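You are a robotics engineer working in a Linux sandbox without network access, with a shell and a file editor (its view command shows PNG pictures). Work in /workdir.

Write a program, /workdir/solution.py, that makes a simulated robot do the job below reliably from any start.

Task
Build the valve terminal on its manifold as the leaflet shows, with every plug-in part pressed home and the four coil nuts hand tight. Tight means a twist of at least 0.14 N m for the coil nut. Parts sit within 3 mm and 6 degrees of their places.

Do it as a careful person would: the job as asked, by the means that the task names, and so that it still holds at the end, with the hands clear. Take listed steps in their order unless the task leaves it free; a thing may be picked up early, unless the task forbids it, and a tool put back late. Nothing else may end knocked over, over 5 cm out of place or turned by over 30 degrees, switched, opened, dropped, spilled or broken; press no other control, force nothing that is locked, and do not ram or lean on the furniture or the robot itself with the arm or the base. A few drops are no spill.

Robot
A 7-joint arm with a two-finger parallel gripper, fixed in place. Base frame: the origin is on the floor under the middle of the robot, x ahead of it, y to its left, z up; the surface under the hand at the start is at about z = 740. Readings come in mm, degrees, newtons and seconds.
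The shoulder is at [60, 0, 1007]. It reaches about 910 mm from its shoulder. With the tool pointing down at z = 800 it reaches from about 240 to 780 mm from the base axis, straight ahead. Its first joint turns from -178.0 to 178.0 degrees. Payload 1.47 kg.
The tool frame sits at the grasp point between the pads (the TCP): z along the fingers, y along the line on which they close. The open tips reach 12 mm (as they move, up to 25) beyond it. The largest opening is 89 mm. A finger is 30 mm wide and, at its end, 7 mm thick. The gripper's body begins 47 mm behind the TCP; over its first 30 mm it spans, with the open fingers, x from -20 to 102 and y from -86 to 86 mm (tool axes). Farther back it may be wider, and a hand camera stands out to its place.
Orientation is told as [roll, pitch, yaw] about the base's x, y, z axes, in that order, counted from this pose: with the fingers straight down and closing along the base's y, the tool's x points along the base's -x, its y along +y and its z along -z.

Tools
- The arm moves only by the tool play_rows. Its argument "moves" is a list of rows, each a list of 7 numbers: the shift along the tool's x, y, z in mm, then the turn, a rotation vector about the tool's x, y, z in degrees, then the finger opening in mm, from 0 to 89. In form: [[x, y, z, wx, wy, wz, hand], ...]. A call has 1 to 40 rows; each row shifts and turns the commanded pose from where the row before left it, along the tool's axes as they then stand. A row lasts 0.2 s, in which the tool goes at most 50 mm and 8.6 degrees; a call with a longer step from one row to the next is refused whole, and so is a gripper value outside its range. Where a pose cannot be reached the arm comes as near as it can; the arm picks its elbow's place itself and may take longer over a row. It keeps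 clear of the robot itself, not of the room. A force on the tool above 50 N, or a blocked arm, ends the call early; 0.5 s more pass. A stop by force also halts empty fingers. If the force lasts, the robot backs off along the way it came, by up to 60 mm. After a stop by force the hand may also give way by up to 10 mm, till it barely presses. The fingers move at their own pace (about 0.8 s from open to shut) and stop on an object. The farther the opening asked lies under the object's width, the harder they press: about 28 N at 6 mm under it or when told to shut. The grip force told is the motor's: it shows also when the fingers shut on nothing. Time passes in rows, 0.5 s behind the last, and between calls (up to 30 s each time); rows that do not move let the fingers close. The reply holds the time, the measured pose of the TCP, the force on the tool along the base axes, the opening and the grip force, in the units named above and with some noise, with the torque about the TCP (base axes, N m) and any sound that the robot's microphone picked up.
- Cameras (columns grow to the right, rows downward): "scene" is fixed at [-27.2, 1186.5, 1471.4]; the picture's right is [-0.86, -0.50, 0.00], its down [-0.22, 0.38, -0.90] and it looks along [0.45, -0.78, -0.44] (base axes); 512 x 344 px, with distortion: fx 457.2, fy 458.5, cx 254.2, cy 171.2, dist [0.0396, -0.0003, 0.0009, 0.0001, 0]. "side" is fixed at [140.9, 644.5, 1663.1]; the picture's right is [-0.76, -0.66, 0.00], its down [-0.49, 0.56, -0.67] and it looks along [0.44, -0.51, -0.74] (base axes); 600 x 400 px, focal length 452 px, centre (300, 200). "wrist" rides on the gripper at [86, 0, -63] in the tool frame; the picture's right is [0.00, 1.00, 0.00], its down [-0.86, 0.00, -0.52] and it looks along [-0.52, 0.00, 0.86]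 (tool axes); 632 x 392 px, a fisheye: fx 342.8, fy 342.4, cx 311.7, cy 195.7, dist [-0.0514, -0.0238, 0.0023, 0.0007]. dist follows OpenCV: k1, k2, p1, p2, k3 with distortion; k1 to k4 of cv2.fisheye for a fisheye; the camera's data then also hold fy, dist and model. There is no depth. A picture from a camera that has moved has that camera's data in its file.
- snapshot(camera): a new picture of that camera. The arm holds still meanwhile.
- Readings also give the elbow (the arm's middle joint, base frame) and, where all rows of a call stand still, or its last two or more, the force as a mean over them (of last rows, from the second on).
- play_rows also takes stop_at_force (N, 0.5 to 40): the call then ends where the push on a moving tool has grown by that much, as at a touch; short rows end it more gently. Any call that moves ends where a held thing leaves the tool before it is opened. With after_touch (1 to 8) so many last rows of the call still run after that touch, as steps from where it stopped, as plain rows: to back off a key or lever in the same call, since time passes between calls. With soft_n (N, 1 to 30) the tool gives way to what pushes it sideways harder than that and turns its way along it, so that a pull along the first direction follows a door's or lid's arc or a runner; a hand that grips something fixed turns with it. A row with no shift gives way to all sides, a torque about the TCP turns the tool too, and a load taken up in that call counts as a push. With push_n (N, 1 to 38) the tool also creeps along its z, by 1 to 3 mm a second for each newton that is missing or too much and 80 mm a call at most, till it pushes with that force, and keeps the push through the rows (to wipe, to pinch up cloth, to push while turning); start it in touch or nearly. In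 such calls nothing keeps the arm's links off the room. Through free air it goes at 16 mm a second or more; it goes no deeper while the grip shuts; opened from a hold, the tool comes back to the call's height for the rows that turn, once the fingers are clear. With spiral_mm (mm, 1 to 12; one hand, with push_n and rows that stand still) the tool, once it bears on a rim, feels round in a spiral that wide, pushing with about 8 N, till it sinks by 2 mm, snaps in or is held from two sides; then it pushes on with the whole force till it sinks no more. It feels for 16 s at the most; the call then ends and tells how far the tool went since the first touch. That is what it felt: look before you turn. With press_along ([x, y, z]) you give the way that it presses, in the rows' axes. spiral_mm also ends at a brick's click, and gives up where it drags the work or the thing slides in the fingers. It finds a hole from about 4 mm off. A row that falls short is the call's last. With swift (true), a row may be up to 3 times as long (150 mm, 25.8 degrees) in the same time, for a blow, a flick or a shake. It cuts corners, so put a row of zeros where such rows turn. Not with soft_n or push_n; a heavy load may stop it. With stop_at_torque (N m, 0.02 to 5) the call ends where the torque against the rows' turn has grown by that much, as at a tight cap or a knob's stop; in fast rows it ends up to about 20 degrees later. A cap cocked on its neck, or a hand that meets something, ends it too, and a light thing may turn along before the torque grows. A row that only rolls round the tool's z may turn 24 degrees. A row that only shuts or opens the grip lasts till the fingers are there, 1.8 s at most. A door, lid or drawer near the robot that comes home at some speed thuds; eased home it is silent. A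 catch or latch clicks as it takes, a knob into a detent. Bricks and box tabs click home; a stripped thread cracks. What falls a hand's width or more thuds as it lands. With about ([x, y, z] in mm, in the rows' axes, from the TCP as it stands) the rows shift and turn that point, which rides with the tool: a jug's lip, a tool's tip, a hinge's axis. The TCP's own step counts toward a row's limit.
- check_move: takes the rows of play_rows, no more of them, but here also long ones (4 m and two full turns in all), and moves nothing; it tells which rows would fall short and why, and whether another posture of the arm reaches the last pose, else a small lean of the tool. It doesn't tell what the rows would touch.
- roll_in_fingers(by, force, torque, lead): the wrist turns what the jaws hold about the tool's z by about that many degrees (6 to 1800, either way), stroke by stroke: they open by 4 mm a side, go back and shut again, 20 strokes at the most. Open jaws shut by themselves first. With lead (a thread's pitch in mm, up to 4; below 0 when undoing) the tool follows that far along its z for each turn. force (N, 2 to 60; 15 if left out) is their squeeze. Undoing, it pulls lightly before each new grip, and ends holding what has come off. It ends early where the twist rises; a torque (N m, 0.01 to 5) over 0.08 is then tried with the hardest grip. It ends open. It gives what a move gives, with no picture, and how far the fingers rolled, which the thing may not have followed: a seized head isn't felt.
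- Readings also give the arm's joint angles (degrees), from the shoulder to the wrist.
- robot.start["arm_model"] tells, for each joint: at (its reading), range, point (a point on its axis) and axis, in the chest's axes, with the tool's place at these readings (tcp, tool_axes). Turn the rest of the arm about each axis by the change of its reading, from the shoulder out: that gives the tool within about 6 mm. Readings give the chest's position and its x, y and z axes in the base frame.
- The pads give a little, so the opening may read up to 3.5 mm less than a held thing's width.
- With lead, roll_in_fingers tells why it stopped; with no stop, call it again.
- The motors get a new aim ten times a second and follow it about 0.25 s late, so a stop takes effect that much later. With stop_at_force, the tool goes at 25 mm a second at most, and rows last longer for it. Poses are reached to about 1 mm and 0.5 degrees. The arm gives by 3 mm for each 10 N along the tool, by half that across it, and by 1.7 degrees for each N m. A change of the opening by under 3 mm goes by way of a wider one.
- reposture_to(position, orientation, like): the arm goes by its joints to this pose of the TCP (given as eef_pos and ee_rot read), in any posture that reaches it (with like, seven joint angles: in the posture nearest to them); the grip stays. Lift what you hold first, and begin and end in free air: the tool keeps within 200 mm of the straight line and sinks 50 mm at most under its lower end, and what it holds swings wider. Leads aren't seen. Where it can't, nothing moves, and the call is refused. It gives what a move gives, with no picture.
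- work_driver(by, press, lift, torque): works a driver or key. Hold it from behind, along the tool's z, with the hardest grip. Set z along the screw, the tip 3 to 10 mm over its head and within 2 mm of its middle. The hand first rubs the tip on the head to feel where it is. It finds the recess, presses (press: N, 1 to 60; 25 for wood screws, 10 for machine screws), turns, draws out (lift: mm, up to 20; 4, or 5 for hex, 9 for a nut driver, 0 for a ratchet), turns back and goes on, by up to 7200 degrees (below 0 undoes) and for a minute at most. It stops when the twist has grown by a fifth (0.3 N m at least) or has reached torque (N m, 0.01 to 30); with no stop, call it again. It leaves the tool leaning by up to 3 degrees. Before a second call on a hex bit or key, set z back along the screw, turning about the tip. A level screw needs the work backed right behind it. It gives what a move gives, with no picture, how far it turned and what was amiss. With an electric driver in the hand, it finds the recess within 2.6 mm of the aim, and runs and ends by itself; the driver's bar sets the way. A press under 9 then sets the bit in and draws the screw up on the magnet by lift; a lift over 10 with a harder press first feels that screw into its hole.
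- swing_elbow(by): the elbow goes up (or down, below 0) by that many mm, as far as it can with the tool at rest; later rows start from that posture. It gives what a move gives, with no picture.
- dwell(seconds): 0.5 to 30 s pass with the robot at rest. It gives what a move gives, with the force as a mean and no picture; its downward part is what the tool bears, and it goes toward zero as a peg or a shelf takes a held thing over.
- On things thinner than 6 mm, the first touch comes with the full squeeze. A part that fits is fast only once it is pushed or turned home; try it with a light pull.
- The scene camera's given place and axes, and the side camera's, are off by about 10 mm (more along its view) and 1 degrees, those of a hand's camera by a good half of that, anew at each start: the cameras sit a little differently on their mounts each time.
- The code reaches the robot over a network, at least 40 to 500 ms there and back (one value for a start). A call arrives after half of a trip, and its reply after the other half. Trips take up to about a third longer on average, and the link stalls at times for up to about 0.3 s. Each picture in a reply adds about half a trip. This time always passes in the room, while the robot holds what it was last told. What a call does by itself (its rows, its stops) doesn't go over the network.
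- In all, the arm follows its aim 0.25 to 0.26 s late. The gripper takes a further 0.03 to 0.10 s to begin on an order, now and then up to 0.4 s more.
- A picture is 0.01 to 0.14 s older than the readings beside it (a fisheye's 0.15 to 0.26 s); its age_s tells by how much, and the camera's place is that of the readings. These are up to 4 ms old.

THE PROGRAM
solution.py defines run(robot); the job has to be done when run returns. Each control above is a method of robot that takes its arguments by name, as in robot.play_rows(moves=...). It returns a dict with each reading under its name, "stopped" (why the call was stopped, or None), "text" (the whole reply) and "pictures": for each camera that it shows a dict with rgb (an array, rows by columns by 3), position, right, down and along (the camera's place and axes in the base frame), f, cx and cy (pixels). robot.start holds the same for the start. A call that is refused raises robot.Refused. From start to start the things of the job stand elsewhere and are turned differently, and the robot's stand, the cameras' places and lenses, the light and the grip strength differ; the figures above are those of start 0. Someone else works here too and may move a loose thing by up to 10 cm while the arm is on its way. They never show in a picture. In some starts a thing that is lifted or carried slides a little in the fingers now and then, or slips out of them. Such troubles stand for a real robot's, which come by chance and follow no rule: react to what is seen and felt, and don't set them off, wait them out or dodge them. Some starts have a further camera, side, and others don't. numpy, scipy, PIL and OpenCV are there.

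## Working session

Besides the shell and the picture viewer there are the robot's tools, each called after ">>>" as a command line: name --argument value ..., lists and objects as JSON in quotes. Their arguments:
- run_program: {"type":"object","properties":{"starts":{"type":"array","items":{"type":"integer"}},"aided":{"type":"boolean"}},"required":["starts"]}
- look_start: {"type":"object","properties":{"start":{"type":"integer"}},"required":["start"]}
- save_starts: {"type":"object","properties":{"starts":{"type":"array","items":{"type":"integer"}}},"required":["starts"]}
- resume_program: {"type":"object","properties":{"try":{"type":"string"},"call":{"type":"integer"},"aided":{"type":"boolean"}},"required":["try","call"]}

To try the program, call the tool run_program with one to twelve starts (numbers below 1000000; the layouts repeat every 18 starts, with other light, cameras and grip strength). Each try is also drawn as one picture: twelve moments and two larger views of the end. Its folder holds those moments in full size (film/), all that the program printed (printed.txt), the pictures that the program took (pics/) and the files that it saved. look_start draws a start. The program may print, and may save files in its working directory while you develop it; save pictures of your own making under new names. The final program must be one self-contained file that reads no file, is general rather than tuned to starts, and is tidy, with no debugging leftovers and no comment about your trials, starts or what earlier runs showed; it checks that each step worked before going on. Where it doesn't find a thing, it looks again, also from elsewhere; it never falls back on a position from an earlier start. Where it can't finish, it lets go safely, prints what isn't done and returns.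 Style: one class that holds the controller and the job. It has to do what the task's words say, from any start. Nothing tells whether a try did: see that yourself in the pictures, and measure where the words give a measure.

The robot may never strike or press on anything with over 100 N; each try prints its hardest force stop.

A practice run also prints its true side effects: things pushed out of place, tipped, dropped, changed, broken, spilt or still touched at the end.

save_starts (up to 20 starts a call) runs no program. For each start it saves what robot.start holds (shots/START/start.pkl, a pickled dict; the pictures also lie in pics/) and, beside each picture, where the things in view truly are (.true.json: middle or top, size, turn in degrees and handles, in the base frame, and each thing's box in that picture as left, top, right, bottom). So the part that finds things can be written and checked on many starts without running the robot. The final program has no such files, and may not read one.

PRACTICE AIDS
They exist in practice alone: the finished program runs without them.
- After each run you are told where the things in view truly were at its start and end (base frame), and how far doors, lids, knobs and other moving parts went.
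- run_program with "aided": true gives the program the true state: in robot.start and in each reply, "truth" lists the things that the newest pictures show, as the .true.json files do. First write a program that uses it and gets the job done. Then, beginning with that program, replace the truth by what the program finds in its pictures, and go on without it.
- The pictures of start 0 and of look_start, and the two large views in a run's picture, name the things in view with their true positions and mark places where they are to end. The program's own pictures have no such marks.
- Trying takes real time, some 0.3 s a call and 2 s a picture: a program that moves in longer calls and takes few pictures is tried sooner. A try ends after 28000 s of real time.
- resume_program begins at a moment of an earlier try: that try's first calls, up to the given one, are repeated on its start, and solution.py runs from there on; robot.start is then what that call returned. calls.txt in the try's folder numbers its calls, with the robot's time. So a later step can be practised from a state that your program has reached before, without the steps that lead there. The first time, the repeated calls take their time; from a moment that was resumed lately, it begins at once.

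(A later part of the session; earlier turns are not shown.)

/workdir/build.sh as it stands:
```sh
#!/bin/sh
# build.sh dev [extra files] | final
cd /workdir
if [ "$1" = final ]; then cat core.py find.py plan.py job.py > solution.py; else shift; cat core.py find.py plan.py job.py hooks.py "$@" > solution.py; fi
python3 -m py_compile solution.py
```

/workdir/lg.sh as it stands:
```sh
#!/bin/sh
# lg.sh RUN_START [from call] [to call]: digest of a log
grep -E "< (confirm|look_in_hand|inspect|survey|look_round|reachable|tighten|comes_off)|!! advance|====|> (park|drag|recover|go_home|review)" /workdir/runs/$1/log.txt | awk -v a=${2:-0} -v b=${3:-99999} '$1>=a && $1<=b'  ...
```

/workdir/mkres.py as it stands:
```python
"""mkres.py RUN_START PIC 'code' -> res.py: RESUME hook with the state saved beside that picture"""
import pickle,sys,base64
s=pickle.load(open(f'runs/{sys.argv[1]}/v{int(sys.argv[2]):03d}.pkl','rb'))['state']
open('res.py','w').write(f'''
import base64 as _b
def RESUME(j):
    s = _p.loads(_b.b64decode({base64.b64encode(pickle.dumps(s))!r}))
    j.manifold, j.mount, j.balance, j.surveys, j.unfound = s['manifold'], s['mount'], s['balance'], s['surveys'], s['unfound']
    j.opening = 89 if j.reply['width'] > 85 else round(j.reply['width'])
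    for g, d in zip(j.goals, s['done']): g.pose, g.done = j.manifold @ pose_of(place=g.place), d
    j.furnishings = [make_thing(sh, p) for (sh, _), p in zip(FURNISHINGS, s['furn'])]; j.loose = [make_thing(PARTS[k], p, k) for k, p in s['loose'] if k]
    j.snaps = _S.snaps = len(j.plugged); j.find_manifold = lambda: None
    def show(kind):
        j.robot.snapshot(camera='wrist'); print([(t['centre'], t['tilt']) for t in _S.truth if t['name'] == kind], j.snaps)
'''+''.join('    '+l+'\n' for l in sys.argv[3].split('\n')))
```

```bash
cd /workdir && cut -c1-200 runs/025_start2000/log.txt; python3 mkres.py 023_start2000 71 'j.snaps -= 1; g = j.built[-1]
v = [t for t in j.plugged if t.place[1] == g.place[1]][0]
j.press(v); show("air valve")' && ./build.sh dev res.py
```

```text
   0      0  > press 
   2   1147   . {'moves': 8} [514.0, 79.7, 882.6] [0.1, 0.0, -179.9] F [-0.23, -0.09, -0.45] J 114 -22 -100 30 Tz -0.01 w 0.0 22.9  
   3   1150   . {'moves': 2, 'stop_at_force': 3} [515.3, 80.3, 843.5] [0.0, 0.0, -179.9] F [0.4, -0.5, 1.2] J 122 -26 -109 34 Tz -0.01 w 0.0 22.3  
   4   1152   . {'moves': 8, 'push_n': 16, 'soft_n': 2} [515.1, 80.1, 841.5] [0.0, 0.3, -179.9] F [-2.33, -1.03, 14.09] J 122 -26 -109 34 Tz 0.0 w 0.0 21.7  {'heard': 'snap'}
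   5   1154   . {'moves': 3} [511.4, 77.0, 882.9] [0.1, 0.0, -179.9] F [0.1, 0.5, -0.2] J 112 -22 -99 30 Tz 0.0 w 0.0 22.7  
   6   1154  > press 
   8   1158   . {'moves': 7} [549.4, 82.0, 890.7] [-0.4, -0.3, 179.6] F [0.31, -0.2, 0.29] J 124 -27 -108 31 Tz 0.0 w 0.0 23.0  
   9   1159   . {'moves': 2} [549.6, 79.7, 888.9] [0.0, 0.0, -179.9] F [0.7, 0.5, 0.8] J 124 -27 -109 31 Tz -0.03 w 0.0 22.4  
  10   1161   . {'moves': 2, 'stop_at_force': 3} [549.3, 80.4, 860.8] [0.0, 0.0, -179.9] F [-0.7, -0.1, -0.4] J 127 -30 -112 33 Tz 0.01 w 0.0 22.5  
  11   1164   . {'moves': 8, 'push_n': 16, 'soft_n': 2} [549.5, 80.0, 858.4] [0.0, 0.3, -179.8] F [-2.03, -1.29, 14.07] J 127 -30 -112 34 Tz 0.0 w 0.0 22.4  
  12   1166   . {'moves': 3} [547.4, 79.3, 900.5] [0.1, -0.2, -179.8] F [-1.0, -0.9, 0.7] J 123 -27 -106 30 Tz 0.0 w 0.0 22.5  
  14   1172  . {'moves': 25} [435.3, 62.2, 1068.6] [-0.2, 0.4, 39.0] F [-0.04, -0.08, 0.07] J 57 -25 -38 165 Tz -0.01 w 0.0 22.9  
  14   1172  > go_home 
  15   1174   . {'position': [434.89, 62.13, 1070.0], 'orientation': [0.0, 0.0, 39.41], 'like': [9.41, -20.0, 0.0, 118.0, 0.0, 80.0, 150.0]} [434.4, 62.3, 1070.3] [-0.1, -0.1, 39.4] F [-0.5, 0.8, 0.9]
  16   1176   . {'seconds': 0.5} [434.5, 62.4, 1070.4] [-0.1, -0.1, 39.4] F [0.17, -0.07, -0.06] J 8 -19 1 150 Tz -0.01 w 0.0 22.4  
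```

>>> resume_program --try "023_start2000" --call 537 --aided true

```text
start 2000: the program ran to its end; ended at 1154 s after 6 calls; force stops 0; side effects: none; picture: runs/026_start2000/film.png
truly, at the start (base frame, mm): solenoid coil middle [334.0, -148.0, 753.0], turned 160.0 degrees; solenoid coil middle [409.0, -195.0, 753.0], turned 125.0 degrees; solenoid coil middle [512.0, -283.0, 757.0], turned 138.0 degrees; solenoid coil middle [783.0, -313.0, 753.0], turned -25.0 degrees; air valve middle [375.0, 182.0, 768.0], turned 132.0 degrees; coil nut middle [492.0, -341.0, 750.0], turned 174.0 degrees; air valve middle [655.0, 188.0, 768.0], turned -30.0 degrees; coil nut middle [612.0, -162.0, 746.0], turned 77.0 degrees; air valve middle [800.0, 414.0, 768.0], turned 114.0 degrees; coil nut middle [672.0, 27.0, 746.0], turned 56.0 degrees; air valve middle [476.0, 431.0, 772.0], turned 98.0 degrees; coil nut middle [420.0, -398.0, 746.0], turned -82.0 degrees; blanking plate middle [420.0, 80.0, 750.0], turned 167.0 degrees; bus module middle [785.0, 280.0, 766.0], turned 63.0 degrees; silencer middle [386.0, -350.0, 764.0], turned -6.0 degrees; silencer middle [445.0, 17.0, 764.0], turned -142.0 degrees
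truly, at the end (base frame, mm): solenoid coil middle [553.0, -12.0, 809.0], turned -90.0 degrees; solenoid coil middle [553.0, 126.0, 809.0], turned -90.0 degrees; solenoid coil middle [554.0, 79.0, 809.0], turned -91.0 degrees; solenoid coil middle [553.0, -58.0, 809.0], turned -89.0 degrees; air valve middle [534.0, 126.0, 802.0], turned -89.0 degrees; coil nut middle [492.0, -341.0, 750.0], turned 174.0 degrees; air valve middle [534.0, 80.0, 802.0], turned -91.0 degrees; coil nut middle [549.0, 80.0, 828.0], turned 25.0 degrees; air valve middle [534.0, -12.0, 802.0], turned -90.0 degrees; coil nut middle [549.0, 126.0, 828.0], turned 164.0 degrees; air valve middle [534.0, -58.0, 802.0], turned -90.0 degrees; coil nut middle [420.0, -398.0, 746.0], turned -82.0 degrees; blanking plate middle [534.0, 34.0, 784.0], turned -90.0 degrees; bus module middle [534.0, 175.0, 800.0], turned -90.0 degrees; silencer middle [386.0, -350.0, 764.0], turned -6.0 degrees; silencer middle [445.0, 17.0, 764.0], turned -142.0 degrees
[([534.0, 126.0, 802.0], 0), ([534.0, 80.0, 802.0], 0), ([534.0, -12.0, 802.0], 0), ([534.0, -58.0, 802.0], 0)] 6
snaps 7 time 1153 cpu 3 MB 151 pics 0
```

```bash
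cd /workdir && python3 mkres.py 023_start2012 88 'j.drag([p for p in j.loose if p.kind == "nut"][0]); show("coil nut")' && ./build.sh dev res.py
```

```text
(no output)
```

>>> resume_program --try "023_start2012" --call 653 --aided true

```text
start 2012: the program ran to its end; ended at 1141 s after 23 calls; force stops 0; side effects: none; picture: runs/027_start2012/film.png
truly, at the start (base frame, mm): solenoid coil middle [772.0, -279.0, 753.0], turned 121.0 degrees; solenoid coil middle [722.0, 7.0, 753.0], turned 16.0 degrees; solenoid coil middle [606.0, -237.0, 757.0], turned -35.0 degrees; solenoid coil middle [556.0, -353.0, 757.0], turned -78.0 degrees; air valve middle [665.0, 151.0, 768.0], turned 103.0 degrees; coil nut middle [674.0, -49.0, 746.0], turned -174.0 degrees; air valve middle [388.0, 385.0, 768.0], turned 26.0 degrees; coil nut middle [389.0, -311.0, 746.0], turned -5.0 degrees; air valve middle [735.0, 200.0, 768.0], turned 164.0 degrees; coil nut middle [649.0, -336.0, 750.0], turned 159.0 degrees; air valve middle [454.0, 462.0, 768.0], turned -65.0 degrees; coil nut middle [843.0, -220.0, 746.0], turned -130.0 degrees; blanking plate middle [703.0, 467.0, 754.0], turned -37.0 degrees; bus module middle [559.0, 329.0, 770.0], turned -173.0 degrees; silencer middle [513.0, -416.0, 764.0], turned 128.0 degrees; silencer middle [663.0, 33.0, 764.0], turned -46.0 degrees
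truly, at the end (base frame, mm): solenoid coil middle [603.0, -8.0, 809.0], turned -90.0 degrees; solenoid coil middle [604.0, 129.0, 809.0], turned -91.0 degrees; solenoid coil middle [604.0, 38.0, 809.0], turned -91.0 degrees; solenoid coil middle [604.0, 175.0, 809.0], turned -90.0 degrees; air valve middle [584.0, 176.0, 802.0], turned -91.0 degrees; coil nut middle [599.0, 130.0, 828.0], turned 157.0 degrees; air valve middle [584.0, 130.0, 802.0], turned -91.0 degrees; coil nut middle [599.0, 176.0, 828.0], turned -126.0 degrees; air valve middle [584.0, 38.0, 802.0], turned -90.0 degrees; coil nut middle [599.0, 38.0, 828.0], turned 118.0 degrees; air valve middle [584.0, -8.0, 802.0], turned -90.0 degrees; coil nut middle [822.0, -253.0, 751.0], turned 143.0 degrees; blanking plate middle [584.0, 84.0, 784.0], turned -90.0 degrees; bus module middle [584.0, 225.0, 800.0], turned -90.0 degrees; silencer middle [513.0, -416.0, 764.0], turned 128.0 degrees; silencer middle [663.0, 33.0, 764.0], turned -46.0 degrees
[([599.0, 130.0, 828.0], 0), ([599.0, 176.0, 828.0], 0), ([599.0, 38.0, 828.0], 0), ([822.0, -253.0, 751.0], 90)] 6
snaps 6 time 1139 cpu 5 MB 223 pics 4
```

```bash
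cd /workdir && cut -c1-200 runs/027_start2012/log.txt | head -14; python3 mkres.py 023_start2012 88 'j.run()' && ./build.sh dev res.py
```

```text
   0      0  > drag 
   2   1104   . {'moves': 28} [806.2, -254.6, 831.5] [0.3, 34.7, 161.4] F [-0.36, -0.34, 0.48] J -13 54 -7 -8 Tz -0.02 w 0.0 15.0  
   3   1105   . {'moves': 2} [820.8, -258.6, 830.5] [-0.2, 35.0, 161.1] F [-0.2, 0.0, 0.3] J -14 57 -7 -8 Tz 0.04 w 0.0 14.8  
   4   1106   . {'moves': 2} [822.2, -258.5, 832.1] [-0.2, 35.1, 161.1] F [0.3, 0.1, 0.0] J -14 58 -7 -8 Tz -0.02 w 0.0 15.2  
   5   1108   . {'moves': 2, 'stop_at_force': 3} [821.6, -259.0, 792.1] [0.1, 35.3, 161.3] F [-0.4, 0.3, 0.3] J -14 62 -7 -8 Tz -0.02 w 0.0 15.3  
   6   1111   . {'moves': 8, 'push_n': 5} [823.1, -260.3, 789.9] [0.3, 35.6, 161.4] F [-0.18, -0.43, 3.93] J -14 63 -7 -8 Tz 0.0 w 0.0 14.9  
   7   1115   . {'moves': 20, 'push_n': 5, 'stop_at_force': 15} [788.1, -225.8, 768.3] [0.4, 35.6, 161.4] F [1.7, -2.4, 5.0] J -11 56 -6 -8 Tz 0.01 w 0.0 14.8  
   8   1116   . {'moves': 3} [786.9, -223.7, 834.7] [0.0, 35.2, 161.2] F [0.1, -1.2, 0.4] J -10 48 -8 -7 Tz 0.01 w 0.0 14.7  
   8   1116   > look_round [ 222. -325.   11.]
   9   1117    . {'moves': 2} [786.9, -223.8, 834.5] [0.0, 35.2, 161.2] F [0.01, 0.06, -0.05] J -10 48 -8 -7 Tz 0.0 w 0.0 14.9  
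  10   1119    . {'moves': 2} [786.9, -223.8, 834.6] [0.0, 35.2, 161.2] F [0.19, 0.03, -0.22] J -10 48 -8 -7 Tz 0.02 w 88.6 0.1  
  12   1125    . {'moves': 27} [738.9, -252.7, 900.9] [-8.5, -7.1, 29.0] F [-0.01, 0.33, -0.08] J -1 53 -37 118 Tz 0.01 w 88.6 0.0  
  13   1125    picture 1
  15   1129    . {'moves': 17} [772.5, -241.8, 872.9] [-15.6, 13.4, 95.5] F [0.22, -0.04, -0.29] J -1 52 -27 56 Tz -0.01 w 88.6 0.1  
```

>>> resume_program --try "023_start2012" --call 653 --aided true

```text
start 2012: the program ran to its end; ended at 1428 s after 198 calls; force stops 0; side effects: none; picture: runs/028_start2012/film.png
truly, at the start (base frame, mm): solenoid coil middle [772.0, -279.0, 753.0], turned 121.0 degrees; solenoid coil middle [722.0, 7.0, 753.0], turned 16.0 degrees; solenoid coil middle [606.0, -237.0, 757.0], turned -35.0 degrees; solenoid coil middle [556.0, -353.0, 757.0], turned -78.0 degrees; air valve middle [665.0, 151.0, 768.0], turned 103.0 degrees; coil nut middle [674.0, -49.0, 746.0], turned -174.0 degrees; air valve middle [388.0, 385.0, 768.0], turned 26.0 degrees; coil nut middle [389.0, -311.0, 746.0], turned -5.0 degrees; air valve middle [735.0, 200.0, 768.0], turned 164.0 degrees; coil nut middle [649.0, -336.0, 750.0], turned 159.0 degrees; air valve middle [454.0, 462.0, 768.0], turned -65.0 degrees; coil nut middle [843.0, -220.0, 746.0], turned -130.0 degrees; blanking plate middle [703.0, 467.0, 754.0], turned -37.0 degrees; bus module middle [559.0, 329.0, 770.0], turned -173.0 degrees; silencer middle [513.0, -416.0, 764.0], turned 128.0 degrees; silencer middle [663.0, 33.0, 764.0], turned -46.0 degrees
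truly, at the end (base frame, mm): solenoid coil middle [603.0, -9.0, 809.0], turned -91.0 degrees; solenoid coil middle [604.0, 129.0, 809.0], turned -91.0 degrees; solenoid coil middle [604.0, 38.0, 809.0], turned -91.0 degrees; solenoid coil middle [604.0, 175.0, 809.0], turned -90.0 degrees; air valve middle [584.0, 176.0, 802.0], turned -91.0 degrees; coil nut middle [599.0, 130.0, 828.0], turned 157.0 degrees; air valve middle [584.0, 130.0, 802.0], turned -91.0 degrees; coil nut middle [599.0, 176.0, 828.0], turned -126.0 degrees; air valve middle [584.0, 38.0, 802.0], turned -90.0 degrees; coil nut middle [599.0, 38.0, 828.0], turned 118.0 degrees; air valve middle [584.0, -8.0, 802.0], turned -91.0 degrees; coil nut middle [599.0, -9.0, 828.0], turned -34.0 degrees; blanking plate middle [584.0, 84.0, 784.0], turned -90.0 degrees; bus module middle [584.0, 225.0, 800.0], turned -90.0 degrees; silencer middle [606.0, -51.0, 786.0], turned -73.0 degrees; silencer middle [562.0, -51.0, 786.0], turned 5.0 degrees
snaps 9 time 1428 cpu 11 MB 210 pics 19
```

```bash
cd /workdir && ./lg.sh 028_start2012 | head -50
```

```text
 0 0 > fetch nut ========
 1 0 < reachable_grasp nut [ 239. -343. 11.] cost 13.9 lean 90 tilt 30 twist 162 w 12/30 hold [-23.4 -3. 6. ]
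 3 1104 < confirm True met 0.62 rate 51 moved [ 0.4 -0.1 -0. ] ERR [ 0.6 -0.3 -0. ] yaw 0.0 tilt 90/90
 10 1114 > park 
 14 1120 < look_in_hand badly False met 0.83 moved [-0.1 0. -0.2] pitch -0.0 new ERR [-0. 0.8 -0.3] yaw 0.0 tilt 90/90 old ERR [ 0.1 0.9 -0.4] yaw 0.0 tilt 90/90
 21 1130 > fetch nut ========
 22 1130 < reachable_grasp nut [-160. -340. 11.] cost 10.7 lean 60 tilt 30 twist 355 w 22/40 hold [21.8 0. 22.1]
 24 1136 < confirm True met 0.71 rate 50 moved [-1.7 -3.3 -0. ] ERR [ 0.1 -0.4 -0.1] yaw 0.0 tilt 90/90
 29 1144 > park 
 33 1153 < look_in_hand badly False met 0.71 moved [-0.3 0. 1.6] pitch -2.6 new ERR [-0.5 0.3 1. ] yaw 0.0 tilt 2/3 old ERR [0.1 1.4 2. ] yaw 0.0 tilt 0/3
 39 1162 > fetch nut ========
 40 1167 > go_home 
 43 1172 < reachable_grasp nut [-180. -340. 6.] cost 0.3 lean 0 tilt 0 twist 307 w 22/40 hold [ 0. 0. 29.4]
 45 1181 < confirm True met 0.86 rate 52 moved [ 0.2 -0. -0. ] ERR [ 0.1 -0.1 0. ] yaw 0.0 tilt 0/0
 52 1193 < look_in_hand badly False met 0.68 moved [-0.1 0. 0. ] pitch -0.4 new ERR [-0.2 -0.2 -0.6] yaw 0.0 tilt 1/1 old ERR [-0.3 -0.1 -0.6] yaw 0.0 tilt 0/1
 99 1296 < tighten None coil ERR [ 0.5 0.8 -0.1] yaw 1.0 tilt 0/0 nut ERR [ 0. 0.8 -0.1] yaw 0.0 tilt 0/0
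 111 1310 < inspect -0.4 met 0.78 ERR [ 0. 0.8 -0.1] yaw 0.0 tilt 0/0
 111 1310 > fetch silencer ========
 112 1310 < reachable_grasp silencer [ -71. -500. 24.] cost 0.2 lean 0 tilt 0 twist 128 w 16/34 hold [ 0. 0. 45.]
 114 1316 < confirm True met 0.69 rate 48 moved [ 0.1 -0.2 0. ] ERR [ 0.3 -0.3 0. ] yaw 0.0 tilt 0/0
 123 1332 < look_in_hand badly False met 0.77 moved [0.3 0. 0.3] pitch 0.4 new ERR [ 0.3 -0.2 -0. ] yaw 0.0 tilt 0/0 old ERR [ 0.2 -0.4 0.2] yaw 0.0 tilt 0/0
 138 1351 < inspect -0.1 met 0.73 ERR [-0. -0.2 -0. ] yaw 0.0 tilt 0/0
 138 1351 > fetch silencer ========
 139 1351 < reachable_grasp silencer [ 79. -51. 24.] cost 0.3 lean 0 tilt 0 twist 172 w 16/34 hold [ 6. 0. 48.]
 141 1356 < confirm True met 0.71 rate 32 moved [-0.1 -0.2 0. ] ERR [-0. -0.4 0. ] yaw 0.0 tilt 0/0
 152 1371 < look_in_hand badly False met 0.79 moved [-0.1 0. 0.9] pitch 0.7 new ERR [-0.1 -0.5 -0.3] yaw 0.0 tilt 1/0 old ERR [-0.1 -0.5 0.6] yaw 0.0 tilt 0/0
 165 1387 < inspect -0.5 met 0.75 ERR [-0. -0.2 -0. ] yaw 0.0 tilt 0/0
 165 1387 > fetch gauge ========
 166 1387 < reachable_grasp gauge [-222. -215. 22.] cost 0.4 lean 0 tilt 0 twist 185 w 40/58 hold [-6. 0. 48.8]
 168 1392 < confirm True met 0.76 rate 42 moved [-0.2 -0. -0. ] 
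 175 1402 < look_in_hand badly False met 0.83 moved [ 0.3 0. -0.1] pitch -0.1 new old 
 188 1418 < inspect 0.2 met 0.85 
 188 1418 > review 
 191 1420 < inspect 0.7 met 0.83 
 194 1424 < inspect 0.6 met 0.80 ERR [-0. -0.2 -0.5] yaw -0.0 tilt 0/0
 197 1427 < inspect -1.3 met 0.74 ERR [-0.4 0.8 -0. ] yaw -0.0 tilt 0/0
```

```bash
cd /workdir; for f in core find plan job; do cp $f.py ${f}_v7.py; done; n=$(grep -n "touched something too soon" runs/023_start2004/log.txt | head -1 | cut -d: -f1); sed -n "$((n-12)),$((n))p" runs/023_start2004/log.txt | cut -c1-230; n=$(grep -n "does not get there" runs/023_start2007/log.txt | head -1 | cut -d: -f1); sed -n "$((n-9)),$((n+6))p" runs/023_start2007/log.txt | cut -c1-260
```

```text
 206    368     . {'moves': 2} [653.1, 43.0, 767.8] [0.1, -0.3, -138.0] F [-0.06, -0.03, 1.3] J 2 38 3 -36 Tz 0.04 w 63.9 27.6  
 207    369     . {'moves': 4} [652.4, 43.2, 782.2] [0.1, -0.3, -138.0] F [0.0, -0.8, -0.8] J 2 37 3 -36 Tz 0.01 w 63.9 27.5  
 207    369  > advance 
 207    369   > bring_over 
 209    373    . {'moves': 14} [534.8, 80.2, 848.5] [0.0, -0.6, -90.3] F [0.12, 0.27, -1.51] J -2 12 13 -77 Tz -0.02 w 63.9 27.7  
 209    373    > look_in_hand 
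 210    373     picture 47
 210    373    < look_in_hand badly False met 0.77 moved [-0.   0.1  0.2] pitch 0.1 new ERR [-0.1 -0.8 -0.4] yaw -0.3 tilt 0/0 old ERR [-0.2 -0.7 -0.2] yaw -0.3 tilt 0/0 cpu 0.1
 212    376    . {'moves': 7} [534.1, 80.6, 849.1] [0.0, -0.6, -90.3] F [0.07, 0.26, -0.85] J -2 12 13 -77 Tz 0.01 w 63.9 28.3  
 213    379    . {'moves': 2, 'stop_at_force': 3} [535.1, 80.2, 816.4] [0.0, -0.6, -90.3] F [0.5, 0.3, -0.9] J -2 15 12 -76 Tz 0.03 w 63.9 27.4  
 214    380    . {'moves': 2, 'stop_at_force': 3} [534.6, 80.2, 814.4] [-0.1, -0.8, -90.0] F [-0.7, -0.7, 0.0] J -2 16 12 -76 Tz -0.01 w 63.9 27.6 STOP stopped in row 2: the force on the tool changed by as much as was asked; the c
 215    381    . {'moves': 2} [535.2, 80.5, 860.8] [0.0, -0.7, -90.0] F [-0.7, -0.7, -1.3] J -3 10 13 -77 Tz -0.03 w 63.9 27.4  
 215    381    !! bring_over RuntimeError('it touched something too soon')
 197    282    . check would fall short: row 1, 2 (row 1: the arm is stretched; short by 22.0 mm and 0.0 degrees; another posture of the arm reaches the last pose)
 198    282    . check would fall short: row 1, 2 (row 1: the arm is stretched; short by 22.0 mm and 0.0 degrees; another posture of the arm reaches the last pose)
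 199    282    . check would fall short: row 1, 2 (row 1: the arm is stretched; short by 22.0 mm and 0.0 degrees; another posture of the arm reaches the last pose)
 200    282    . check would fall short: row 1, 2 (row 1: the arm is stretched; short by 22.0 mm and 0.0 degrees; another posture of the arm reaches the last pose)
 201    282    . check would fall short: row 1, 2 (row 1: the arm is stretched; short by 22.0 mm and 0.0 degrees; another posture of the arm reaches the last pose)
 202    282    . check would fall short: row 1, 2 (row 1: the arm is stretched; short by 22.0 mm and 0.0 degrees; another posture of the arm reaches the last pose)
 203    282    . check would fall short: row 1, 2 (row 1: the arm is stretched; short by 22.0 mm and 0.0 degrees; another posture of the arm reaches the last pose)
 204    282    . check would fall short: row 1, 2 (row 1: the arm is stretched; short by 22.0 mm and 0.0 degrees; another posture of the arm reaches the last pose)
 205    289    . {'moves': 2, 'stop_at_force': 5} [767.2, 355.2, 814.7] [0.4, 52.4, 154.5] F [0.7, -0.1, -0.2] J 51 70 -32 90 Tz -0.01 w 22.1 27.7  
 205    289    !! park RuntimeError('the arm does not get there')
 205    289   !! advance RuntimeError('the arm does not get there')
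 205    289  > advance 
 205    289   > bring_over 
 205    289   > park 
 208    294    . {'moves': 20} [342.2, 374.9, 847.1] [0.6, 52.4, 160.3] F [-0.29, 0.23, -1.4] J 111 21 -40 132 Tz -0.01 w 22.1 27.8  
 208    294    > look_in_hand 
```

```bash
cd /workdir && ./build.sh dev && df -h /workdir | tail -1 && du -sh runs
```

```text
/dev/vda        252G  7.8G   74G  10% /
6.3G	runs
```

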